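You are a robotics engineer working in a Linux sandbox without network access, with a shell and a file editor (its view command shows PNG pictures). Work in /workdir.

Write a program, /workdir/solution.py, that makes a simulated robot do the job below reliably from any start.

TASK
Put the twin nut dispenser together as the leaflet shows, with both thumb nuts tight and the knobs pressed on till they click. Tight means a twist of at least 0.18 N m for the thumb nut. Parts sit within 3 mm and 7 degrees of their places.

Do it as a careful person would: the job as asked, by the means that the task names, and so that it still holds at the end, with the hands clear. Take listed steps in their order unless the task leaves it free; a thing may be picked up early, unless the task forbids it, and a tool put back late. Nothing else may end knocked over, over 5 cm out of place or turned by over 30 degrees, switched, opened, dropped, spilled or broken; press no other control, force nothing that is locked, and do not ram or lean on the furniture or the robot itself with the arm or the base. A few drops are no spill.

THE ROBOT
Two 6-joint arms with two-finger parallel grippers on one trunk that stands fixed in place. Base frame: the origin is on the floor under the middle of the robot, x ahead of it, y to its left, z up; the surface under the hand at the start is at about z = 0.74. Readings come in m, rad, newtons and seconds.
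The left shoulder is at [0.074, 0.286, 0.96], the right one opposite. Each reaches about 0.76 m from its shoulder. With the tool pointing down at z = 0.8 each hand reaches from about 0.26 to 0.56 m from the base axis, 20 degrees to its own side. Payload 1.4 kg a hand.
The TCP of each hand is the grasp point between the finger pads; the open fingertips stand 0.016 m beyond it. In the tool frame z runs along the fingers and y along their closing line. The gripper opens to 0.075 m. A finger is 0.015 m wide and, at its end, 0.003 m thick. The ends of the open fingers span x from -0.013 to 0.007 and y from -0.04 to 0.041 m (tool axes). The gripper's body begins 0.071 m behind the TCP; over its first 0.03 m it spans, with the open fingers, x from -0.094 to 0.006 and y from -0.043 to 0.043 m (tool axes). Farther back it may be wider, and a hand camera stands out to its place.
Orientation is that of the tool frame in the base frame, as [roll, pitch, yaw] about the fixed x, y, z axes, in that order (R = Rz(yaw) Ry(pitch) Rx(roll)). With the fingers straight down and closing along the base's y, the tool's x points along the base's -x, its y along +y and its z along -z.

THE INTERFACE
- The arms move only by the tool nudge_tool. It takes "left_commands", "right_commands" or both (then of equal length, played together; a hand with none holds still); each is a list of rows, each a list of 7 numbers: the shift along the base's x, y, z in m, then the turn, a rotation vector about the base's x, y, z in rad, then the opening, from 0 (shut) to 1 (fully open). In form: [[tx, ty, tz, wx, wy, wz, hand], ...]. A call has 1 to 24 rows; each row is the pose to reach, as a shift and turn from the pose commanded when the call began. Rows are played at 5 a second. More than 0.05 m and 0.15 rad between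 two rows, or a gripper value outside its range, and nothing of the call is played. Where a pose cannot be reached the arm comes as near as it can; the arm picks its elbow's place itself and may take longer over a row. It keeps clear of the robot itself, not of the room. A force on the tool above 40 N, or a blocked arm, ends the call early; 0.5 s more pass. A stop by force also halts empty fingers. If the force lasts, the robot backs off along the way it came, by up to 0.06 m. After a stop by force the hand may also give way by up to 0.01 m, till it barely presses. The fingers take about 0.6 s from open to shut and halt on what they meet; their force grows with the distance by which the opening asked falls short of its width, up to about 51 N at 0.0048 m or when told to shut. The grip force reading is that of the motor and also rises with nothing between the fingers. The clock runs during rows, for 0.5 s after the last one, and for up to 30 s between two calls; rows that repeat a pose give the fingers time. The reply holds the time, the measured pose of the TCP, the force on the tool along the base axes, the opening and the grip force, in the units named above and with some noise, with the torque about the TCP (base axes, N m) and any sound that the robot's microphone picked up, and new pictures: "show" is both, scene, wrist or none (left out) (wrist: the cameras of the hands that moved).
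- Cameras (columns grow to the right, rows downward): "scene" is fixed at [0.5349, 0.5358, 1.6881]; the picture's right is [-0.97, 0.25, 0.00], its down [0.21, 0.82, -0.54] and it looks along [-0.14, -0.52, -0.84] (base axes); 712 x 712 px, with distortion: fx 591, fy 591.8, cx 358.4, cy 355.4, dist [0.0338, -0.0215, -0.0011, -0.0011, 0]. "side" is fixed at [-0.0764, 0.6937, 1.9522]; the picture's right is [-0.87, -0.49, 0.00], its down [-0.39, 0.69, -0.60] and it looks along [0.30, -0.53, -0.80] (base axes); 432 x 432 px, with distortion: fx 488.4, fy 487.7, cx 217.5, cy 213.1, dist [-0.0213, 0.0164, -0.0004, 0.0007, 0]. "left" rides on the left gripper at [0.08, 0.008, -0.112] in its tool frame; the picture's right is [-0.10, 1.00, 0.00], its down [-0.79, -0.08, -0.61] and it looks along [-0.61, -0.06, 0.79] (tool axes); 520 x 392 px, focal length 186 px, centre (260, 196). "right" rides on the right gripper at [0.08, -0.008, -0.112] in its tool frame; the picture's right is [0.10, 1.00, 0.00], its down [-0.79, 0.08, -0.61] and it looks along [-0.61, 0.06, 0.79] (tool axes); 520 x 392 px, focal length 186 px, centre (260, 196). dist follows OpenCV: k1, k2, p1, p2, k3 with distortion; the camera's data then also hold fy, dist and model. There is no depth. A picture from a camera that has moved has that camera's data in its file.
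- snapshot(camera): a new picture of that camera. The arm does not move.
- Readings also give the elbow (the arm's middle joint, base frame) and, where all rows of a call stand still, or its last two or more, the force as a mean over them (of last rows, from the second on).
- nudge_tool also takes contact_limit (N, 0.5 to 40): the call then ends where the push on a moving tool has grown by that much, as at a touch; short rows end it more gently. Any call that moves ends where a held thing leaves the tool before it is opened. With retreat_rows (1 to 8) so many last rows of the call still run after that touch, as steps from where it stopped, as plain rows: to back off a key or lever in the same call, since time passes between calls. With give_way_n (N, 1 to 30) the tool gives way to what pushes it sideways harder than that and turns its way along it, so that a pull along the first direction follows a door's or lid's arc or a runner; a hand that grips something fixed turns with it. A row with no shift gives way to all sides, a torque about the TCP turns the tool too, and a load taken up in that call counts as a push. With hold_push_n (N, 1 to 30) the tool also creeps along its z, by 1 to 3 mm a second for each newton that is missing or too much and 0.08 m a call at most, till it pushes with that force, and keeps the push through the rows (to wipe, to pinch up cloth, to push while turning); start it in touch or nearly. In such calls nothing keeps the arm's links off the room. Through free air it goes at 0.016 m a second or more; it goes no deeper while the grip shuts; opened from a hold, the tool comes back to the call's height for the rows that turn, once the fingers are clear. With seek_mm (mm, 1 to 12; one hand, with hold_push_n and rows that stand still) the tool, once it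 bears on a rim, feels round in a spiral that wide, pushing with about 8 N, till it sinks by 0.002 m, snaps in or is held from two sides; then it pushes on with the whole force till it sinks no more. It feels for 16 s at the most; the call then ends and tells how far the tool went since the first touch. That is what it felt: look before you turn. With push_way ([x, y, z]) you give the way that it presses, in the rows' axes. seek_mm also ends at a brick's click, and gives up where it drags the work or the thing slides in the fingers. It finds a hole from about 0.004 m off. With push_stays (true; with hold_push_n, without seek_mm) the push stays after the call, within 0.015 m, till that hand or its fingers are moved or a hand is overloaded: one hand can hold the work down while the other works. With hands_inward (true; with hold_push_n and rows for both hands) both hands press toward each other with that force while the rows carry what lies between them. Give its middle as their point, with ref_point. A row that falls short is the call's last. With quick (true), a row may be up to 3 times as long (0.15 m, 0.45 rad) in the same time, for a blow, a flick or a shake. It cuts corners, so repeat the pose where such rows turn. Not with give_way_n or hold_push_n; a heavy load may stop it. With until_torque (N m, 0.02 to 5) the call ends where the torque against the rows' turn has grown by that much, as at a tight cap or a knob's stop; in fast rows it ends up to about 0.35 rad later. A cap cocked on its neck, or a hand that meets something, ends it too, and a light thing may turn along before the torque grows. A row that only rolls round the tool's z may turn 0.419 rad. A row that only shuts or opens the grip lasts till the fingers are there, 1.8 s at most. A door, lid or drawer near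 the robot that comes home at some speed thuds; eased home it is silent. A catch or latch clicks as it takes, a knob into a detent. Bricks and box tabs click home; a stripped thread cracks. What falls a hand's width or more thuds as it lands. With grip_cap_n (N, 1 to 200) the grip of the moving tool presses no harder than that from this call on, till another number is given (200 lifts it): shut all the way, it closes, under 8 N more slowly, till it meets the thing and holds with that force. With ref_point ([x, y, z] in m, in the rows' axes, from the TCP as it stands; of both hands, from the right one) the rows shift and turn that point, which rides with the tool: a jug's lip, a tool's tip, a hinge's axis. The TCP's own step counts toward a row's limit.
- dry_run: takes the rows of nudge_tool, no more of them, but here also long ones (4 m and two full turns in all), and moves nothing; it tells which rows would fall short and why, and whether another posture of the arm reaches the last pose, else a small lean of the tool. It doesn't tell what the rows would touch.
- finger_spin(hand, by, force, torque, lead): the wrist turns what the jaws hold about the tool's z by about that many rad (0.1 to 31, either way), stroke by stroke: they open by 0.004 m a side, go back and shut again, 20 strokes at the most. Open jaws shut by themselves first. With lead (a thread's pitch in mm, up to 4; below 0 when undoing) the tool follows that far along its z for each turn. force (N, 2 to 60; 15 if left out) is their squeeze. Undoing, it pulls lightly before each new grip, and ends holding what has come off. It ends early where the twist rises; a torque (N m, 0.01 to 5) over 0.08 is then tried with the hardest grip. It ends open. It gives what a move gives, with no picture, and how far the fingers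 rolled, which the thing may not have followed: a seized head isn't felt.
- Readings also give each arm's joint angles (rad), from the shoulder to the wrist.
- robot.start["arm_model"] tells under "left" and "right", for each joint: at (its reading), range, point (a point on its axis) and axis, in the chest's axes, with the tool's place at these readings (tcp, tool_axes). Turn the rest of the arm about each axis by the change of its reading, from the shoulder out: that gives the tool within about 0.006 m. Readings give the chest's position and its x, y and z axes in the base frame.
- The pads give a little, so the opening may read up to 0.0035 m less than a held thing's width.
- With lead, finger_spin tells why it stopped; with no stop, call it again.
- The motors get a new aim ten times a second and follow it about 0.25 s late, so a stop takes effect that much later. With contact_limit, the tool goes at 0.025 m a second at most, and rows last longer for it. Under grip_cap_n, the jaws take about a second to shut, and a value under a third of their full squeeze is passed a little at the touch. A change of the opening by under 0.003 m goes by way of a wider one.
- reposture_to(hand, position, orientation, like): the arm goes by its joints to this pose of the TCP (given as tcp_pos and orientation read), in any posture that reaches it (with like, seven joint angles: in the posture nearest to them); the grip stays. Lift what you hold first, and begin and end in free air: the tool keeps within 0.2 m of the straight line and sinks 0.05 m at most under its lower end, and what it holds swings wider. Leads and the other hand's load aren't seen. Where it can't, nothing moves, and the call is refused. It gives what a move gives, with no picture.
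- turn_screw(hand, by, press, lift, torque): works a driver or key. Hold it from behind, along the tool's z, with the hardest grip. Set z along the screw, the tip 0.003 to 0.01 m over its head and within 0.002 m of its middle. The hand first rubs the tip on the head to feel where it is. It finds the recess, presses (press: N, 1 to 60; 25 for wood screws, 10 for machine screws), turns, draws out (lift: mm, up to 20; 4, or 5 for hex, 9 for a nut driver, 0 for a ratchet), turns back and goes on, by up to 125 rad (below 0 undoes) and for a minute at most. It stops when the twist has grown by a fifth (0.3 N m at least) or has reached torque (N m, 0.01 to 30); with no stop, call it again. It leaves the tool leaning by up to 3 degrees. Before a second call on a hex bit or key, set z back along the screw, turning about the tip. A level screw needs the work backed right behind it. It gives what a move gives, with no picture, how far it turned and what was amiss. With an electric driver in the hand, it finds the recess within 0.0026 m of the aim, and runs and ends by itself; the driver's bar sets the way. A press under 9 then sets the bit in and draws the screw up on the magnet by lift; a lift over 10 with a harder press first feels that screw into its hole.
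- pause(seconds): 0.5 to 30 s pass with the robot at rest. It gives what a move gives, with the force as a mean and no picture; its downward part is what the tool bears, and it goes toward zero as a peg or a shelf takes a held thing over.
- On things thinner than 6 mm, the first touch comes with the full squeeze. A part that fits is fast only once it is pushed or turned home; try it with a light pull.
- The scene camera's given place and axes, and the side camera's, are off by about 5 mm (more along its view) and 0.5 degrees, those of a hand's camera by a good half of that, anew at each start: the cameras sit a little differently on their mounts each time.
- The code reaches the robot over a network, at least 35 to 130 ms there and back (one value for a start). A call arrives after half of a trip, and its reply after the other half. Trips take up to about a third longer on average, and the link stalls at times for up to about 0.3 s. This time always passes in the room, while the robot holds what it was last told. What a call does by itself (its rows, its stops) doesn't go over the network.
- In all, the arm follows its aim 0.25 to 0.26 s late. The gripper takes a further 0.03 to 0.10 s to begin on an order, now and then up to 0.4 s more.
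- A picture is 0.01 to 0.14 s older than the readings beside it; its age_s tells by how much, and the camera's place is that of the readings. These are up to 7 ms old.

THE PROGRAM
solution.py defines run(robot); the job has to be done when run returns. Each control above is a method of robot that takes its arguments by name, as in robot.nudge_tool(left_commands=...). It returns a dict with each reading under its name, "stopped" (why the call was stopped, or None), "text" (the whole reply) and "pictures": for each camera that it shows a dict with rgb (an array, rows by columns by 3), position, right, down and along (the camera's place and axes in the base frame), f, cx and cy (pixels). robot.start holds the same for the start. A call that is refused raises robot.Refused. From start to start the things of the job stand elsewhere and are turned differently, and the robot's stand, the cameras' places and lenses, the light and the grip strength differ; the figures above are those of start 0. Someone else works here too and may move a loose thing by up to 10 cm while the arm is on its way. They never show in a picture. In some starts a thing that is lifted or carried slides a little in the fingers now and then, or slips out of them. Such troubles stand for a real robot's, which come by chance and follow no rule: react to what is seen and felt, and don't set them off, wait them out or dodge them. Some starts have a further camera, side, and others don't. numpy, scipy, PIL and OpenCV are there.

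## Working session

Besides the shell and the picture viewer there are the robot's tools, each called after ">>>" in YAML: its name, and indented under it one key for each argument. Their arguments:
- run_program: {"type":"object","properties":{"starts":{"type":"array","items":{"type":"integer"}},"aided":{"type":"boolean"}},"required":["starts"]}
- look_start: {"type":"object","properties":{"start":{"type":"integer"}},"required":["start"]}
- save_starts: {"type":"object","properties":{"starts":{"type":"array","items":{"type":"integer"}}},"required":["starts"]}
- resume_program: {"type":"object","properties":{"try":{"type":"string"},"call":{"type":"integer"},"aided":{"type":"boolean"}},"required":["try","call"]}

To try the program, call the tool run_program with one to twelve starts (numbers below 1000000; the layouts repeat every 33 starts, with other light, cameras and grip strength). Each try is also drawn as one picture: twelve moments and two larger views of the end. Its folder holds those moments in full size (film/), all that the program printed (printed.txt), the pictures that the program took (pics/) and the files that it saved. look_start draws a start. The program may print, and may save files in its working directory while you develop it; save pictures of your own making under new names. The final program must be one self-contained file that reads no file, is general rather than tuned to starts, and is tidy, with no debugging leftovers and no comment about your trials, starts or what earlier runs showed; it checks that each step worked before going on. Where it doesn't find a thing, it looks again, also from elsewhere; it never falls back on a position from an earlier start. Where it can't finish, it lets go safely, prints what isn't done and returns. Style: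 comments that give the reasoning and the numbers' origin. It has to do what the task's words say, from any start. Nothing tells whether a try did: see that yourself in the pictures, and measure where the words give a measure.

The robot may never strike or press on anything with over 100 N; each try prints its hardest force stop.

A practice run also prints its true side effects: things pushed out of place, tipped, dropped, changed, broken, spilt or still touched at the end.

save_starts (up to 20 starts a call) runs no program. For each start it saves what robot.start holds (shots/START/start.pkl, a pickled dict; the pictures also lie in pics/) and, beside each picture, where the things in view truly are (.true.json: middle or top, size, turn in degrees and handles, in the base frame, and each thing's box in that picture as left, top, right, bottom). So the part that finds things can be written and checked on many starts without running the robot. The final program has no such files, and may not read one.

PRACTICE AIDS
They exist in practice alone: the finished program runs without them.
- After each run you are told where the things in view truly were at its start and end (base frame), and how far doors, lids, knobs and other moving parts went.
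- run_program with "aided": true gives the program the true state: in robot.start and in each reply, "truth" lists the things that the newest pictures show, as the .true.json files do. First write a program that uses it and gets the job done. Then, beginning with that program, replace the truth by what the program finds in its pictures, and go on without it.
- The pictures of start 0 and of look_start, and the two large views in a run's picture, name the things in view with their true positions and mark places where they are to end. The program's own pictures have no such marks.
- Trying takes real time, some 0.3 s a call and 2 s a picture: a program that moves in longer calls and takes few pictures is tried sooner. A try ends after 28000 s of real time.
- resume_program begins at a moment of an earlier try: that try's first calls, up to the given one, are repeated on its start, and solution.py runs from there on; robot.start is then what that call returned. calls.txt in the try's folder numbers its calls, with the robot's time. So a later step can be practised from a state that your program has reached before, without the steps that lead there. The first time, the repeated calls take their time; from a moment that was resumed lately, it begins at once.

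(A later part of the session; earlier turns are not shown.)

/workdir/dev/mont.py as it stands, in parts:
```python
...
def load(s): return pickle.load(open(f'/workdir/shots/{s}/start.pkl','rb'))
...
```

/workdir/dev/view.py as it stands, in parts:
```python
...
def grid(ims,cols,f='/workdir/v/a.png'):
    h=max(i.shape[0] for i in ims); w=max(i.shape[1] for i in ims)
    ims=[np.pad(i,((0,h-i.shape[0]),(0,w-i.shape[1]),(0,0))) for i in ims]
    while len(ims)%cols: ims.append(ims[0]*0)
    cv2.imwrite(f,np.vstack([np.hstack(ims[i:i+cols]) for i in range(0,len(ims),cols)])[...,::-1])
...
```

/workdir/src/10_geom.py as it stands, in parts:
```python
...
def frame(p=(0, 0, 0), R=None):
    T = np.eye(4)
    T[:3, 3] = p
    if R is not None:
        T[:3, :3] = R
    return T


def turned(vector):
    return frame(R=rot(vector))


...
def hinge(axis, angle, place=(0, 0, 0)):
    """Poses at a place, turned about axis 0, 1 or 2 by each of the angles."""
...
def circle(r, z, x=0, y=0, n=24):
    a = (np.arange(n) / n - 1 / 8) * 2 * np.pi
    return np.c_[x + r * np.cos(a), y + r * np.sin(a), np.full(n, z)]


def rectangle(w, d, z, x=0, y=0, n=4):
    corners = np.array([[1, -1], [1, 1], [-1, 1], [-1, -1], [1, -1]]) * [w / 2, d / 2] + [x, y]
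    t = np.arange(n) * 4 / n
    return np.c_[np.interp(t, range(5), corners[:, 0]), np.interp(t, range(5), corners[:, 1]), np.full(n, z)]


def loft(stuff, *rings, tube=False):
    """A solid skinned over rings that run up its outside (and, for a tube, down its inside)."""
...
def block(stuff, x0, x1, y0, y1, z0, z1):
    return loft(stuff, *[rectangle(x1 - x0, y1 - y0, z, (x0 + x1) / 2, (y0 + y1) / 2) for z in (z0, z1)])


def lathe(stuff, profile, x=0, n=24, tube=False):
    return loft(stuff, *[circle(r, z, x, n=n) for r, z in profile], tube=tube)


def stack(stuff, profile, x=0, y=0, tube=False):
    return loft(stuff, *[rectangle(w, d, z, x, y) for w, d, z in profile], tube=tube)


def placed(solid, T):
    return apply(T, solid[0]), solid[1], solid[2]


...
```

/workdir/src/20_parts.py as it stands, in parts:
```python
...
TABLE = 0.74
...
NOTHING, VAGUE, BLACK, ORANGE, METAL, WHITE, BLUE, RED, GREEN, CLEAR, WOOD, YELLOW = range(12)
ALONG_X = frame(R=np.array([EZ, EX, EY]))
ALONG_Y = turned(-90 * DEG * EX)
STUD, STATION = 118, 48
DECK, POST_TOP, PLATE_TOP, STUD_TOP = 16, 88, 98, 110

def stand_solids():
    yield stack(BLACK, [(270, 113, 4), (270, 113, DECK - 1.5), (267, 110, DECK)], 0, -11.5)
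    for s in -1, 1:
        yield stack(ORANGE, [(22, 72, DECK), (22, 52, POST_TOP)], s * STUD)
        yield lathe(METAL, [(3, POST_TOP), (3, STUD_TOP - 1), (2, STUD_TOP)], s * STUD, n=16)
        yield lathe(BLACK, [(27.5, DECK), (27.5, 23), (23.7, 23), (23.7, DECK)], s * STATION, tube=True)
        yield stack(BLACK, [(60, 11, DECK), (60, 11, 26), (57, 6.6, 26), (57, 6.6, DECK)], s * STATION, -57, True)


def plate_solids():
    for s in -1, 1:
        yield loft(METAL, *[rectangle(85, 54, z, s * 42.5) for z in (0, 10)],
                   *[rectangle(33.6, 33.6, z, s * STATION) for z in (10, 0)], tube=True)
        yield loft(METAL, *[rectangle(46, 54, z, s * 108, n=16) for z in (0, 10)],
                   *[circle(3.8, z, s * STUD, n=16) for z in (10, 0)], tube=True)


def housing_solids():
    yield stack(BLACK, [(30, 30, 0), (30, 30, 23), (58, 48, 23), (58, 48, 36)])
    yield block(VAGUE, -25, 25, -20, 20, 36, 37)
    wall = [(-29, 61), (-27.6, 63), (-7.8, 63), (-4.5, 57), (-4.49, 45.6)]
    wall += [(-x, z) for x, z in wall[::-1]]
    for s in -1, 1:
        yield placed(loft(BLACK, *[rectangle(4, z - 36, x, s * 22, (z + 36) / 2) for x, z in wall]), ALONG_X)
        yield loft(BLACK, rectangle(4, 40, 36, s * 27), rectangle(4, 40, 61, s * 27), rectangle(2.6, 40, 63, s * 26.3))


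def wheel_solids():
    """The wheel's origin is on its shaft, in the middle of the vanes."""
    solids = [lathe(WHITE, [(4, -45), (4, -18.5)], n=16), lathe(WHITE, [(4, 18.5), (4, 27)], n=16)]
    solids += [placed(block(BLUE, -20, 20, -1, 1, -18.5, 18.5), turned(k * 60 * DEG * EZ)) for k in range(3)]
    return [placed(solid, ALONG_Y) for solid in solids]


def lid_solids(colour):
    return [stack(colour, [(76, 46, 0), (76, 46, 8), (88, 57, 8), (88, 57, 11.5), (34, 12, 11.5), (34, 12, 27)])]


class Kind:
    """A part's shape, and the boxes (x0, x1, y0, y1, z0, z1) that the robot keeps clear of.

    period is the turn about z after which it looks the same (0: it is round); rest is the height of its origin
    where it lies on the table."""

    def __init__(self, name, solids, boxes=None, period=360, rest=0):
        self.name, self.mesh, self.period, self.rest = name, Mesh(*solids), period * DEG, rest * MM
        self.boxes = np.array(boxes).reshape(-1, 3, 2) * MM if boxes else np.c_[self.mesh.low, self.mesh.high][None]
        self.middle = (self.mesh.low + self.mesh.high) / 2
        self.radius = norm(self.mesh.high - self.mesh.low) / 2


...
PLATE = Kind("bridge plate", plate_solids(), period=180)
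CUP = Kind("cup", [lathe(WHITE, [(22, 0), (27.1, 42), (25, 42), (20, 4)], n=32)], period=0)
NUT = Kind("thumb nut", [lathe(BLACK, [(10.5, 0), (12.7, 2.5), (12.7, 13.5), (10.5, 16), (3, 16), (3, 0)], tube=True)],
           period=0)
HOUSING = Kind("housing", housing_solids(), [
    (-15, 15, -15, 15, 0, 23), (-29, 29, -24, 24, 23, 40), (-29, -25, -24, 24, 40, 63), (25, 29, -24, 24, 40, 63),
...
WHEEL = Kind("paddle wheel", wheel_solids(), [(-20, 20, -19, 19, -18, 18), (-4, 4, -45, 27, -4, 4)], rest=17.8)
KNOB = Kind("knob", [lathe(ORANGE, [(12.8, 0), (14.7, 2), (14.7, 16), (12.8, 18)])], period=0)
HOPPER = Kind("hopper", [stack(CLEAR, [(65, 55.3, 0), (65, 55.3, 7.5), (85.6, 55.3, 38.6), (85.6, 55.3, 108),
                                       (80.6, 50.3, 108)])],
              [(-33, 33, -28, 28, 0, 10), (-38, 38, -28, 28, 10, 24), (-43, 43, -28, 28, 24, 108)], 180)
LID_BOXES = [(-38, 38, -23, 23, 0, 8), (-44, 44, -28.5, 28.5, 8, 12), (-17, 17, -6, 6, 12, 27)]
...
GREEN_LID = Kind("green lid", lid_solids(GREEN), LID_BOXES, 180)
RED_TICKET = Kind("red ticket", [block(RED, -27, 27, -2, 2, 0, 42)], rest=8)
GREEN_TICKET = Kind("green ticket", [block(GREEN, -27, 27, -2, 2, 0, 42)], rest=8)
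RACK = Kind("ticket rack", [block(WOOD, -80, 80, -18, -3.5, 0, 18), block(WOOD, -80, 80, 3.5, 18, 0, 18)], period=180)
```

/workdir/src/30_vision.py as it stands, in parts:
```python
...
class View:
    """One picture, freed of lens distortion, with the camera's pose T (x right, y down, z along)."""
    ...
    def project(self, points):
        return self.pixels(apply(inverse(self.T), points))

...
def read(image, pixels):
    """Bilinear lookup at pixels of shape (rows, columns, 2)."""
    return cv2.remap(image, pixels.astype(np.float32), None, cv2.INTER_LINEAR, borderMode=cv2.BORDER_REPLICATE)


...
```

```bash
cd /workdir; cat dev/refit.py dev/looks.py dev/show.py dev/t_plan.py dev/t_est.py dev/truth.py; ls runs shots | head -80
```

```text
from looks import *
from types import SimpleNamespace as NS
P0=dict(stand=dict(w=270,y0=-68,y1=45,z0=4,c=1.5,pw=22,pd0=72,pd1=52,px=118,pz=88,ro=27.5,ri=23.7,rz=23,sw=60,sd=11,sz=26,swi=57,sdi=6.6,sy=-57,deck=16),
 plate=dict(l=262,d=54,h=10,sq=33.6,r=3.8),
 cup=dict(r0=22,r1=27.1,h=42,ri=25),
 nut=dict(rb=8,zb=4,r=12.5,ze=15.7,h=16,rh=3),
 housing=dict(s=30,sc=1.2,zs=23,w=58,d=48,h=63,zc=61,c=1.4,t=4,n=4.5,nz=45.6,n1=7.8,nz1=57),
 wheel=dict(r=4,y0=-45,y1=27,c=.8,l=18.5,R=20,t=1.1,hub=6),
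 knob=dict(r=14.4,z1=14,rc=13.4,z2=17,rt=12.6,h=18),
 hopper=dict(w0=65,d0=55.3,z0=7.5,w=85.6,d=55.3,z1=38.6,zr=104,wr=86,dr=55.7,h=108,t=2.5),
 lid=dict(pw=76,pd=46,pc=1,z0=8,w=88,d=57,z1=11.5,hw=36,hd=14,h=28,hc=.8),
 ticket=dict(w=54,t=4,h=42,x0=2.5,x1=25,z0=18,z1=39))
def stand(p):
    yield stack(BLACK,[(p.w,p.y1-p.y0,p.z0),(p.w,p.y1-p.y0,p.deck-p.c),(p.w-2*p.c,p.y1-p.y0-2*p.c,p.deck)],0,(p.y0+p.y1)/2)
    for s in -1,1:
        yield stack(ORANGE,[(p.pw,p.pd0,p.deck),(p.pw,p.pd1,p.pz)],s*p.px)
        yield lathe(METAL,[(3,p.pz),(3,109),(2,110)],s*118,n=16)
        yield lathe(BLACK,[(p.ro,p.deck),(p.ro,p.rz),(p.ri,p.rz),(p.ri,p.deck)],s*48,tube=True)
        yield stack(BLACK,[(p.sw,p.sd,p.deck),(p.sw,p.sd,p.sz),(p.swi,p.sdi,p.sz),(p.swi,p.sdi,p.deck)],s*48,p.sy,True)
def plate(p):
    for s in -1,1:
        yield loft(METAL,*[rectangle(85,p.d,z,s*42.5) for z in (0,p.h)],*[rectangle(p.sq,p.sq,z,s*48) for z in (p.h,0)],tube=True)
        yield loft(METAL,*[rectangle(p.l/2-85,p.d,z,s*(p.l/2+85)/2,n=16) for z in (0,p.h)],*[circle(p.r,z,s*118,n=16) for z in (p.h,0)],tube=True)
def cup(p): yield lathe(WHITE,[(p.r0,0),(p.r1,p.h),(p.ri,p.h),(20,4)],n=32)
def nut(p):
    yield lathe(BLACK,[(p.r,p.zb),(p.r,p.ze),(p.rh,p.h),(p.rh,p.zb)],tube=True)
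    yield lathe(WOOD,[(p.rb,0),(p.rb,p.zb)],n=16)
def housing(p):
    yield stack(BLACK,[(p.s-2*p.sc,p.s-2*p.sc,0),(p.s,p.s,2),(p.s,p.s,p.zs),(p.w,p.d,p.zs),(p.w,p.d,36)])
    yield block(VAGUE,-25,25,-20,20,36,37)
    X,Y=p.w/2,p.d/2
    wall=[(-X,p.zc),(-X+p.c,p.h),(-p.n1,p.h),(-p.n-.01-(p.n1-p.n)*.67,p.zc),(-p.n-.01,p.nz1),(-p.n,p.nz)]; wall+=[(-x,z) for x,z in wall[::-1]]
    for s in 0,180:
        T=turned(s*DEG*EZ)
        yield placed(loft(BLACK,*[np.array([(x,Y-p.t,36),(x,Y,36),(x,Y,min(z-.01,p.zc)),(x,Y-(p.c if z>p.zc+.1 else 0),z),(x,Y-p.t,z)]) for x,z in wall]),T)
        yield placed(loft(BLACK,rectangle(p.t,p.d-2*p.t,36,X-p.t/2),rectangle(p.t,p.d-2*p.t,p.zc,X-p.t/2),rectangle(p.t-p.c,p.d-2*p.t,p.h,X-p.t/2-p.c/2)),T)
def wheel(p):
    S=[lathe(WHITE,[(p.r-p.c,p.y0),(p.r,p.y0+1.5),(p.r,-p.l)],n=16),lathe(WHITE,[(p.r,p.l),(p.r,p.y1)],n=16),lathe(BLUE,[(p.hub,-p.l),(p.hub,p.l)],n=16)]
    S+=[placed(block(BLUE,-p.R,p.R,-p.t,p.t,-p.l,p.l),turned(k*60*DEG*EZ)) for k in range(3)]
    return [placed(s,ALONG_Y) for s in S]
def knob(p): yield lathe(ORANGE,[(p.r,0),(p.r,p.z1),(p.rc,p.z1+.5),(p.rc,p.z2),(p.rt,p.h)])
def hopper(p):
    yield stack(CLEAR,[(p.w0,p.d0,0),(p.w0,p.d0,p.z0),(p.w,p.d,p.z1),(p.w,p.d,p.zr)])
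    yield stack(WHITE,[(p.wr,p.dr,p.zr),(p.wr,p.dr,p.h),(p.wr-2*p.t,p.dr-2*p.t,p.h),(p.wr-2*p.t,p.dr-2*p.t,p.zr)],tube=True)
def lid(p,c): yield stack(c,[(p.pw-2*p.pc,p.pd-2*p.pc,0),(p.pw,p.pd,2),(p.pw,p.pd,p.z0),(p.w,p.d,p.z0),(p.w,p.d,p.z1),(p.hw,p.hd,p.z1),(p.hw,p.hd,p.h-1),(p.hw-2*p.hc,p.hd-2*p.hc,p.h)])
def ticket(p,c):
    yield block(c,-p.w/2,p.w/2,-p.t/2,p.t/2,0,p.h)
    yield block(YELLOW,p.x0,p.x1,-p.t/2-.05,0,p.z0,p.z1)
F={'stand':('stand',stand),'bridge plate':('plate',plate),'cup':('cup',cup),'thumb nut':('nut',nut),'housing':('housing',housing),'paddle wheel':('wheel',wheel),'knob':('knob',knob),'hopper':('hopper',hopper),
 'red lid':('lid',lambda p:lid(p,RED)),'green lid':('lid',lambda p:lid(p,GREEN)),'red ticket':('ticket',lambda p:ticket(p,RED)),'green ticket':('ticket',lambda p:ticket(p,GREEN))}
KEYS=[(g,k) for g in P0 for k in P0[g]]; IX={k:i for i,k in enumerate(KEYS)}; X0=np.array([P0[g][k] for g,k in KEYS],float)
TIGHT={('stand','w'):.25,('stand','pz'):.3,('stand','deck'):.3,('plate','l'):.25,('plate','d'):.25,('plate','h'):.25,('cup','h'):.25,('nut','h'):.25,('housing','w'):.25,('housing','d'):.25,('housing','h'):.25,('knob','h'):.25,('hopper','h'):.25,('lid','w'):.25,('lid','d'):.25,('lid','h'):.25,('ticket','w'):.25,('ticket','h'):.25,('ticket','t'):.25,('nut','ze'):.3}
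SD=np.array([TIGHT.get(k,1.5) for k in KEYS])
def build(x):
    M={}
    for name,(g,f) in F.items():
        d={k:x[IX[g,k]] for k in P0[g]}; m=Mesh(*f(NS(**d)))
        m.D={IX[g,k]:(np.vstack([s[0] for s in f(NS(**{**d,k:d[k]+.001}))])*MM-m.points)/.001 for k in d}; M[name]=m
    return M
def prepare(L):
    T=L['truth']; T=T['things'] if isinstance(T,dict) else T or []
    B=[]
    for nm,pose,slot,sup in L['bodies']:
        k=BY[nm]; c=[t for t in T if KIND[t['name']] is k and norm(t['centre']-apply(pose,k.middle))<.007]
        l=apply(inverse(L['T']),apply(pose,k.middle))
        if c and l[2]>0: B.append(NS(name=nm,pose=pose.copy(),t=c[0],use=norm(l)<.35+k.radius and sup is not None and sup>.3))
    L['B']=B; return any(b.use for b in B) and L['cam'] in('left','right')
def blockers(L):
    out=[]
    for name,q,width,err in L['arms']:
        a=Arm.__new__(Arm); a.side=1 if name=='right' else -1; a.foot=np.array([.06,-.3*a.side,.96]); a.q,a.width,a.errors,a.parent=q,width,err,None
        out+=[(m,inverse(L['T0'])@T) for m,T in a.shapes(name==L['cam'])]
    return out
def one(L,M,its=(1.5,1.0)):
    v=View(picture(L)); v.T=L['T']; L.setdefault('T0',L['T']); w=v.wood_colour(); v.classify(w if w is not None else np.array([165,153,122]))
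    v.blockers=[(m,v.T@T) for m,T in blockers(L)]; B=L['B']; O={}
    for i,b in enumerate(B):
        if not b.use: continue
        m=M[b.name]; o=Outline(v,m,b.pose,[(M[c.name],c.pose) for c in B if c is not b])
        if o.length.sum()<40: continue
        a,e=m.points[m.edges[:,0]],m.points[m.edges[:,1]]; d=e-a; t=np.clip(((o.own[:,None]-a)*d).sum(2)/(d*d).sum(1),0,1)
        k=np.linalg.norm(a+t[...,None]*d-o.own[:,None],axis=2).argmin(1); t=t[np.arange(len(k)),k][:,None]
        O[i]=o,{p:D[m.edges[k,0]]*(1-t)+D[m.edges[k,1]]*t for p,D in m.D.items()}
    if not O: return None
    n=6+7*len(O); NP=len(KEYS); res=[]
    for sg in its:
        H=np.zeros((n+NP,n+NP)); g=np.zeros(n+NP); H[:6,:6]=np.diag(1/spread(10,2)**2); res=[]
        for s,(i,(o,D)) in enumerate(O.items()):
            b=B[i]; k=BY[b.name]; o.update(v,b.pose); mid=apply(b.pose,k.middle); r,w=o.match(v,sg); s=6+7*s
            J=np.zeros((len(r),n+NP)); G=o.gradient(v,mid); J[:,:6]=-o.gradient(v,v.T[:3,3]); J[:,s:s+6]=G; J[:,s+6]=o.outward
            for p,d in D.items(): J[:,n+p]=(G[:,:3]*(d@b.pose[:3,:3].T)).sum(1)
            w=w*o.length/2/(1+(r/.7)**2)*min(1,300/o.length.sum())*2; H+=J.T@(J*w[:,None]); g+=J.T@(w*r); res.append((b.name,np.sqrt(np.average(r*r,weights=w+1e-9))))
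            flat=b.t['tilt']==0 or (k is WHEEL and b.t['tilt']==90); table=flat and abs(mid[2]-k.middle[2]-k.rest-TABLE)<.003
            e=np.r_[b.t['centre']-mid,np.cross(b.pose[:3,2],EZ)[:2]*flat*(k is not WHEEL or table),0]
            if table: e[2]=TABLE+k.rest+k.middle[2]-mid[2]
            if flat and k.period: e[5]=wrap(b.t['yaw']*DEG-yaw_of(b.pose),np.pi)
            sd=spread((.4,.4,.15 if table else .4),(.1,.1,.4) if table else (.6,.6,.4) if flat and k is not WHEEL else 5)
            H[s:s+6,s:s+6]+=np.diag(1/sd**2); g[s:s+6]+=e/sd**2; H[s+6,s+6]+=1/.25**2
        d=np.linalg.solve(H[:n,:n],g[:n]); v.T=L['T']=nudged(v.T,d[:6])
        for s,i in enumerate(O):
            b=B[i]; m=frame(BY[b.name].middle); b.pose=nudged(b.pose@m,d[6+7*s:12+7*s])@inverse(m)
    K=np.linalg.solve(H[:n,:n],H[:n,n:]).T
    return H[n:,n:]-K@H[:n,n:],g[n:]-K@g[:n],res
if __name__=='__main__':
    Ls=[L for run in sys.argv[2:] for L in looks(run) if prepare(L)]; print(len(Ls))
    x=X0.copy()
    for it in range(int(sys.argv[1])):
        M=build(x); H=np.diag(1/SD**2); g=(X0-x)/SD**2; R={}
        for L in Ls:
            r=one(L,M)
            if r:
                H=H+r[0]*.3; g=g+r[1]*.3
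                for nm,e in r[2]: R.setdefault(nm,[]).append(e)
        x=x+np.linalg.solve(H,g)*1.2; print({k:(len(v),round(float(np.mean(v)),2)) for k,v in R.items()},flush=True)
    sd=np.sqrt(np.diag(np.linalg.inv(H)))
    for g_ in P0: print(g_,' '.join('%s=%.1f(%s%.1f)'%(k,x[IX[g_,k]],'' ,sd[IX[g_,k]]) for k in P0[g_]))
    pickle.dump(x,open('refit.pkl','wb'))
from harness import *
BY={k.name:k for k in vars(core).values() if isinstance(k,Kind)}
def looks(run):
    C=calls(run); f=open(folder(run)+'/looks.pkl','rb')
    try:
        while 1:
            n,cam,T,arms,bodies=pickle.load(f)
            r=C[n if n in C else -1][2]
            if cam in r.get('pictures',{}): yield dict(run=run,n=n,cam=cam,T=T,arms=arms,bodies=bodies,pic=r['pictures'][cam],truth=r.get('truth'))
    except EOFError: return
def picture(L): return {**L['pic'],'rgb':cv2.imdecode(L['pic']['rgb'],1)}
def crop(L,name,pose,size=330,gam=.6,pad=1.1):
    v=View(picture(L)); v.T=L['T']; k=BY[name]; P=v.project(apply(pose,k.mesh.points)); c=(P.min(0)+P.max(0))/2; h=(P.max(0)-P.min(0)).max()/2*pad+3; s=size/2/h
    M=np.array([[s,0,size/2-s*c[0]],[0,s,size/2-s*c[1]]]); im=cv2.warpAffine(v.rgb,M,(size,size),flags=cv2.INTER_CUBIC); im=(255*(im/255.)**gam).astype(np.uint8)
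    cv2.putText(im,'%s:%d'%(L['run'],L['n']),(3,14),0,.5,(255,255,0),1); return im,v,M
if __name__=='__main__':
    name=sys.argv[1]; N=int(sys.argv[2]); c=[]
    for run in sys.argv[3:]:
        for L in looks(run):
            for nm,pose,slot,sup in L['bodies']:
                if nm==name and sup and sup>.45:
                    l=apply(inverse(L['T']),apply(pose,BY[nm].middle))
                    if l[2]>.03 and abs(l[0]/l[2])<.7 and abs(l[1]/l[2])<.6: c.append((norm(l),L,pose,apply(inverse(pose),L['T'][:3,3])))
    c.sort(key=lambda x:x[0]); out=[]
    for x in c:
        if all(norm(x[3]-y[3])>.035 for y in out) and len(out)<N: out.append(x)
    grid([crop(L,name,pose,420)[0] for d,L,pose,_ in out],4)
from harness import *
from view import grid
d=folder(sys.argv[1]); box=[int(x) for x in sys.argv[2].split(',')]; k=box[4] if len(box)>4 else 1
ims=[]
for n in sys.argv[3:]:
    f=sorted(glob.glob(d+'/v%03d_%s*.jpg'%(int(n.split(':')[0]),n.split(':')[1] if ':' in n else '')))[0]; im=cv2.imread(f)[box[1]*2:box[3]*2,box[0]*2:box[2]*2,::-1]
    im=cv2.resize(im,None,fx=k,fy=k,interpolation=cv2.INTER_CUBIC); cv2.putText(im,n,(5,22),0,.7,(255,255,0),2); ims.append(im)
grid(ims,max(1,min(len(ims),1700//ims[0].shape[1])))
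from core import *
def seats(stand):
    for s in(-1,1): yield CUP,stand@at(s*48,0,16),.0075,s
    yield PLATE,stand@at(0,0,88),.024,0
    for s in(-1,1): yield NUT,stand@at(s*118,0,98),.014,s
    for s in(-1,1): yield HOUSING,stand@at(s*48,0,75),.023,s
    for s in(-1,1): yield WHEEL,stand@at(s*48,0,124.6),.031,s
    for s in(-1,1): yield KNOB,stand@at(s*48,-33,124.6)@hinge(0,np.pi/2),.012,s
    for s in(-1,1): yield HOPPER,stand@at(s*48,0,132),.006,s
    for s,k in((-1,RED_LID),(1,GREEN_LID)): yield k,stand@at(s*48,0,232),.008,s
    for s,k in((-1,RED_TICKET),(1,GREEN_TICKET)): yield k,stand@at(s*48,-57,16),.01,s
for st in map(int,sys.argv[1:]):
    w=World(load(st)); TB=true_bodies(truth(st))
    for k,T in TB: w.add(k,T,np.ones(6))
    stand=next(b for b in w.bodies if b.kind is STAND); done=[]; line=[]
    for k,T,entry,s in seats(stand.pose()):
        c=[b for b in w.bodies if b.kind is k and b not in done]
        if not c: b=w.add(k,planar(5,5,.74,0),np.ones(6))
        else: b=max(c,key=lambda b:-s*b.pose()[1,3])
        G=GRIPS[k]; best=(np.inf,); bp=bg=np.inf
        for a in w.arms.values():
            room=Room(w,a,[b],other_arm=False)
            cp=grip_costs(room,k,b.pose(),[0*EZ,.035*EZ],G)[0] if c else np.zeros(len(G))
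            cg=grip_costs(room,k,T,[0*EZ,(entry+.012)*T[:3,2]],G,True)[0]
            gc=np.array([g.cost for g in G]); t=cp+cg+gc; i=t.argmin(); bp=min(bp,(cp+gc).min()); bg=min(bg,(cg+gc).min())
            if t[i]<best[0]: best=(t[i],a.name[0],G[i].tilt)
        line.append(k.name[:3]+':'+('%s%d(%.1f)'%(best[1],best[2],best[0]) if best[0]<9 else 'RELAY(%.1f,%.1f)'%(bp,bg)))
        b.local=T; done.append(b)
    print(st,stand.pose()[:2,3].round(2),round(yaw_of(stand.pose())/DEG),*line)
from core import *
run,st=int(sys.argv[1]),int(sys.argv[2]); L=log(run); w=World(L[0][2]); rng=np.random.default_rng(0)
TB=true_bodies(truth(st))
for k,T in TB: w.add(k,T@stepped(rng.normal(size=6)*spread((3,3,0),(0,0,2))),spread((4,4,.2),(.1,.1,3)))
ims=[]
for i,(n,k,r) in enumerate(L[:6]):
    w.read(r)
    for c in sorted(r.get('pictures',{}),key=lambda c:c in w.arms):
        t=time.time(); v,s=w.absorb(c,r['pictures'][c],fingers=c in w.arms)
        print(i,c,'%.2fs'%(time.time()-t),' '.join('%s:%.2f'%(b.kind.name[:5],x) for b,x in s.items()))
        if c in w.arms and i in(1,3,5): ims.append(draw(v,w.bodies,1.5,txt=(i,c),sup=s))
for b,(k,T) in zip(w.bodies,TB): print(k.name,difference(b.pose(),T)[[0,1,2,5]]*[1e3,1e3,1e3,57.3],np.sqrt(np.diag(w.belief.P)[b.slot])[[0,1,5]]*[1e3,1e3,57])
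for a in w.arms.values(): print(a.errors[:3]*1e3,a.errors[3:12]/DEG,a.errors[12:15])
grid(ims,2)
import json, glob, numpy as np
def truth(s):
    out=[]
    for f in glob.glob(f'/workdir/shots/{s}/pics/*.true.json'):
        for t in json.load(open(f))['things']:
            if not any(o['name']==t['name'] and o['centre']==t['centre'] for o in out): out.append(t)
    return out
if __name__=='__main__':
    from collections import defaultdict
    D=defaultdict(list)
    for s in range(33):
        T=truth(s)
        for t in T: D[t['name']].append((s,*t['centre'],t['yaw'],t['tilt'],*t['size']))
        print(s,len(T),end='; ')
    print()
    for n,v in D.items():
        v=np.array(v)
        print(n,len(v),'x',v[:,1].min(),v[:,1].max(),'y',v[:,2].min(),v[:,2].max(),'|y|min',abs(v[:,2]).min(),'z',v[:,3].min(),v[:,3].max(),'yaw',v[:,4].min(),v[:,4].max(),'tilt',set(v[:,5]),set(map(tuple,v[:,6:].tolist())))
    for n in ['dispenser stand','bridge plate','red price ticket','green price ticket','wheel housing','paddle wheel']:
        print(n,[(int(a[0]),a[1],a[2],a[4]) for a in D[n]])
runs:
003_start19
004_start7
005_start7
006_start7
007_start6
008_start11
008_start6
009_start26
010_start24
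011_start24
012_start24
013_start24
014_start24
015_start24
016_start24
017_start24
018_start24
018_start7
019_start6
020_start0
020_start10
020_start2
020_start24
020_start3
020_start9
021_start0
021_start2
021_start3
021_start9

shots:
0
1
10
11
12
13
14
15
16
17
18
19
2
20
21
22
23
24
25
26
27
28
29
3
30
31
32
4
5
6
7
8
9
```

View /workdir/start0/pics/000_scene.png

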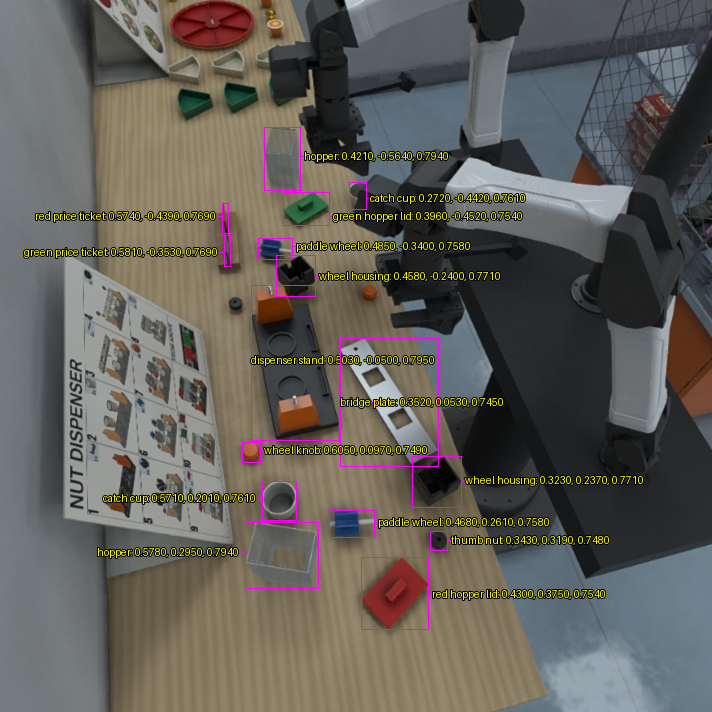

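```bash
cd /workdir; cat dev/view.py dev/mont.py dev/an.py; ls runs/020_start24 | head -30; ls shots/0 shots/0/pics; cat shots/0/pics/*scene.true.json | head -c 1500; nproc; free -m
```

```text
import pickle,cv2,numpy as np,sys,glob
def log(run):
    d=glob.glob(f'/workdir/runs/{int(run):03d}_*')[0]
    return pickle.load(open(d+'/log.pkl','rb'))
def grid(ims,cols,f='/workdir/v/a.png'):
    h=max(i.shape[0] for i in ims); w=max(i.shape[1] for i in ims)
    ims=[np.pad(i,((0,h-i.shape[0]),(0,w-i.shape[1]),(0,0))) for i in ims]
    while len(ims)%cols: ims.append(ims[0]*0)
    cv2.imwrite(f,np.vstack([np.hstack(ims[i:i+cols]) for i in range(0,len(ims),cols)])[...,::-1])
def up(im,k,gam=1,txt=None):
    im=cv2.resize(im,None,fx=k,fy=k,interpolation=cv2.INTER_CUBIC)
    if gam!=1: im=(255*(im/255.)**gam).astype(np.uint8)
    if txt is not None: cv2.putText(im,str(txt),(5,22),0,.7,(255,255,0),2)
    return im
def wrist(L,i):
    p=L[i][2]['pictures']; return p[[k for k in p if k in('left','right')][0]]
import pickle, numpy as np, cv2, sys
def load(s): return pickle.load(open(f'/workdir/shots/{s}/start.pkl','rb'))
if __name__=='__main__':
    for b in range(0,33,6):
        ims=[]
        for s in range(b,min(b+6,33)):
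            im=load(s)['pictures']['scene']['rgb']
            im=cv2.resize(im,(640,640),interpolation=cv2.INTER_AREA).copy()
            cv2.putText(im,str(s),(10,30),0,1,(255,255,0),2)
            ims.append(im)
        while len(ims)<6: ims.append(ims[0]*0)
        m=np.vstack([np.hstack(ims[:3]),np.hstack(ims[3:])])
        cv2.imwrite(f'/workdir/v/m{b}.png',m[...,::-1])
    for s in range(33):
        d=load(s); p=d['pictures']
        print(s,list(p),p['scene']['rgb'].shape,p['scene']['position'],p['scene']['f'],p['left']['rgb'].shape,p['left']['f'],d['left_tcp_pos'],d['right_tcp_pos'],d['chest position'])
from harness import *
def track(run,first=None):
    C=calls(run); r0=C[-1][2]
    cmd={}
    for h,s in(('left',-1),('right',1)):
        a=Arm(h,r0); cmd[h]=links(s,a.q)[5]
    if first: 
        for h,a in first['world'].arms.items(): cmd[h]=links(a.side,a.command)[5]
    prev=r0; out=[]
    for n,(name,k,r) in C.items():
        if name!='nudge_tool': 
            if 'left_tcp_pos' in r: prev=r
            continue
        for h,s in(('left',-1),('right',1)):
            if h+'_commands' in k:
                c0=angles(s,cmd[h])[0]; rows=np.array(k[h+'_commands']); Q=np.array([angles(s,nudged(cmd[h],x[:6]))[0] for x in rows]); cmd[h]=nudged(cmd[h],rows[-1,:6])
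                out.append((n,h,Arm(h,prev).q,Q,Arm(h,r).q,r['time_s']-prev['time_s'],r,c0))
                if r['stopped']: cmd[h]=Arm(h,r).told
        prev=r
    return out
if __name__=='__main__':
    for n,h,q0,Q,q,dt,r,c0 in track(sys.argv[1]):
        print(n,h[0],len(Q),'%.1fs'%dt,'moved',((q-q0)*1e3).round().astype(int),'lag',((Q[-1]-q)*1e3).round(1),'q',q.round(2))
calls.pkl
calls.txt
ck_109.0_0.4360_0.2225_054.pkl
ck_145.8_0.5075_0.2221_079.pkl
ck_172.5_0.5081_0.2218_098.pkl
ck_20.8_0.2079_0.2705_005.pkl
ck_37.1_0.2221_0.5097_015.pkl
ck_62.4_0.5077_0.2237_027.pkl
ck_84.9_0.5074_0.2230_041.pkl
film
film.png
looks.pkl
pics
printed.txt
solution.py
v000_left.jpg
v000_right.jpg
v000_scene.jpg
v001_left.jpg
v001_right.jpg
v002_left.jpg
v002_right.jpg
v003_left.jpg
v003_right.jpg
v004_left.jpg
v004_right.jpg
v005_left.jpg
v005_right.jpg
v007_right.jpg
v010_right.jpg
shots/0:
pics
start.pkl

shots/0/pics:
000_left.json
000_left.png
000_left.true.json
000_right.json
000_right.png
000_right.true.json
000_scene.json
000_scene.png
000_scene.true.json
000_side.json
000_side.png
000_side.true.json
{"time_s": 0.0, "things": [{"name": "dispenser stand", "centre": [0.503, -0.05, 0.795], "size": [0.27, 0.113, 0.11], "yaw": -90.0, "tilt": 0, "foot_top_z": [0.74, 0.85], "box": [251, 285, 339, 440]}, {"name": "bridge plate", "centre": [0.352, 0.053, 0.745], "size": [0.262, 0.054, 0.01], "yaw": -76.0, "tilt": 0, "foot_top_z": [0.74, 0.75], "box": [340, 338, 438, 466]}, {"name": "catch cup", "centre": [0.571, 0.201, 0.761], "size": [0.054, 0.054, 0.042], "yaw": 22.0, "tilt": 0, "foot_top_z": [0.74, 0.782], "box": [262, 481, 296, 520]}, {"name": "wheel housing", "centre": [0.323, 0.237, 0.771], "size": [0.058, 0.048, 0.063], "yaw": -164.0, "tilt": 0, "foot_top_z": [0.74, 0.803], "box":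 [412, 456, 461, 507]}, {"name": "paddle wheel", "centre": [0.468, 0.261, 0.758], "size": [0.04, 0.036, 0.072], "yaw": -100.0, "tilt": 90, "foot_top_z": [0.74, 0.776], "box": [329, 510, 374, 537]}, {"name": "hopper", "centre": [0.578, 0.295, 0.794], "size": [0.086, 0.055, 0.108], "yaw": 157.0, "tilt": 0, "foot_top_z": [0.74, 0.848], "box": [245, 522, 318, 588]}, {"name": "red hopper lid", "centre": [0.43, 0.375, 0.754], "size": [0.088, 0.057, 0.028], "yaw": 30.0, "tilt": 0, "foot_top_z": [0.74, 0.768], "box": [361, 557, 428, 629]}, {"name": "red price ticket", "centre": [0.574, -0.439, 0.769], "size": [0.054, 0.004, 0.042], "yaw": -95.0, "tilt": 0, "foot_top_z": [0.748, 0.79], "box": [222, 203, 228, 235]}, {"name": "catch cup", "centre": [0.272, -0.442, 0.761], "size": [0.054, 0.054, 0.042], "yaw":2
               total        used        free      shared  buff/cache   available
Mem:            3984         346        3397          13         464        3638
Swap:              0           0           0
```

```bash
cd /workdir; python - <<'EOF'
s=open('src/20_parts.py').read()
a=s.index('def stand_solids'); b=s.index('class Kind:')
s=s[:a]+'''def stand_solids():
    yield stack(BLACK, [(269.5, 112, 3.5), (269.5, 112, DECK - 1.2), (267, 109.5, DECK)], 0, -11.6)
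    for s in -1, 1:
        yield stack(ORANGE, [(22, 72, DECK), (22, 52, POST_TOP)], s * STUD)
        yield lathe(METAL, [(3, POST_TOP), (3, STUD_TOP - 1), (2, STUD_TOP)], s * STUD, n=16)
        yield lathe(BLACK, [(27.6, DECK), (27.6, 23), (23.5, 23), (23.5, DECK)], s * STATION, tube=True)
        yield stack(BLACK, [(61, 11, DECK), (61, 11, 26), (57, 7, 26), (57, 7, DECK)], s * STATION, -57, True)


def plate_solids():
    for s in -1, 1:
        yield loft(METAL, *[rectangle(85, 54, z, s * 42.5) for z in (0, 9.8)],
                   *[rectangle(33.2, 33.2, z, s * STATION) for z in (9.8, 0)], tube=True)
        yield loft(METAL, *[rectangle(46, 54, z, s * 108, n=16) for z in (0, 9.8)],
                   *[circle(3.6, z, s * STUD, n=16) for z in (9.8, 0)], tube=True)


def housing_solids():
    yield stack(BLACK, [(27, 27, 0), (31.8, 31.8, 2), (31.8, 31.8, 23), (57.8, 47.8, 23), (57.8, 47.8, 36)])
    yield block(VAGUE, -25, 25, -20, 20, 36, 37)
    # The notched walls, section by section; their top is chamfered on the outside.
    top = [(-28.9, 61.4), (-27.4, 63.3), (-7.7, 63.3), (-6.6, 61.4), (-4.31, 57.2), (-4.3, 45.8)]
    sections = [np.array([(x, 19.9, 36), (x, 23.9, 36), (x, 23.9, min(z - 0.01, 61.4)), (x, 22.4 if z > 62 else 23.9, z),
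                          (x, 19.9, z)]) for x, z in top + [(-x, z) for x, z in top[::-1]]]
    side = [rectangle(w, 39.8, z, 24.9 + w / 2) for w, z in ((4, 36), (4, 61.4), (2.5, 63.3))]
    for T in hinge(2, [0, np.pi]):
        yield placed(loft(BLACK, *sections), T)
        yield placed(loft(BLACK, *side), T)


def wheel_solids():
    """The wheel's origin is on its shaft, in the middle of the vanes."""
    solids = [lathe(WHITE, [(2.8, -44.7), (4.1, -43.2), (4.1, -18.2)], n=16), lathe(WHITE, [(4.1, 18.2), (4.1, 27.2)], n=16),
              lathe(BLUE, [(7.8, -18.2), (7.8, 18.2)], n=16)]
    solids += [placed(block(BLUE, -19.8, 19.8, -1.3, 1.3, -18.2, 18.2), turned(k * 60 * DEG * EZ)) for k in range(3)]
    return [placed(solid, ALONG_Y) for solid in solids]


def hopper_solids():
    yield stack(CLEAR, [(64.8, 54.2, 0), (64.8, 54.2, 7.3), (85.5, 55.3, 39.4), (85.5, 55.3, 103.8)])
    yield stack(WHITE, [(85.8, 55.4, 103.8), (85.8, 55.4, 108.1), (85, 54.6, 108.1), (85, 54.6, 103.8)], tube=True)


def lid_solids(colour):
    yield stack(colour, [(74, 43.6, 0), (78.2, 47.8, 2), (78.2, 47.8, 8.5), (87.5, 56.7, 8.5), (87.5, 56.7, 11.8),
                         (35, 12.8, 11.8), (35, 12.8, 26.7), (33.4, 11.2, 27.7)])


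def ticket_solids(colour):
    yield block(colour, -27.1, 27.1, -1.7, 1.7, 0, 42)
    yield block(YELLOW, 1.2, 23.7, -1.75, 0, 15.5, 37.2)


'''+s[b:]
a=s.index('CUP = Kind'); b=s.index('HOUSING = Kind')
s=s[:a]+'''CUP = Kind("cup", [lathe(WHITE, [(21.3, 0), (26.8, 42), (24.7, 42), (20, 4)], n=32)], period=0)
NUT = Kind("thumb nut", [lathe(BLACK, [(12.8, 5.4), (12.8, 15.4), (3.2, 15.9), (3.2, 5.4)], tube=True),
                         lathe(WOOD, [(6.9, 0), (6.9, 5.4)], n=16)], period=0)
'''+s[b:]
a=s.index('KNOB = Kind'); b=s.index('              [(-33, 33')
s=s[:a]+'''KNOB = Kind("knob", [lathe(ORANGE, [(15, 0), (15, 12.1), (13.3, 12.6), (13.3, 17.1), (12.6, 18)])], period=0)
HOPPER = Kind("hopper", hopper_solids(),
'''+s[b:]
s=s.replace('[block(RED, -27, 27, -2, 2, 0, 42)]','ticket_solids(RED)').replace('[block(GREEN, -27, 27, -2, 2, 0, 42)]','ticket_solids(GREEN)')
s=s.replace('ALONG_X = frame(R=np.array([EZ, EX, EY]))\n','')
open('src/20_parts.py','w').write(s)
EOF
cd dev; cat > t_leaf.py <<'EOF'
from core import *
ims=[]
for st in map(int,sys.argv[1:]):
    d=load(st); v=View(d['pictures']['scene'])
    # top-down raster at table level
    xs,ys=np.mgrid[1.0:0.05:-0.002,1.0:-1.0:-0.002]
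    P=v.project(np.stack([xs,ys,np.full_like(xs,TABLE)],-1).reshape(-1,3)).reshape(xs.shape+(2,))
    im=cv2.remap(v.rgb,P.astype(np.float32),None,cv2.INTER_LINEAR)
    im=cv2.resize(im,None,fx=.62,fy=.62,interpolation=cv2.INTER_AREA); cv2.putText(im,str(st),(5,22),0,.7,(255,255,0),2); ims.append(im)
grid(ims,3)
EOF
python t_leaf.py 0 1 2 3 4 5 6 7 8 9 10 11 12 13 14 15 16 17
```

```text
(no output)
```

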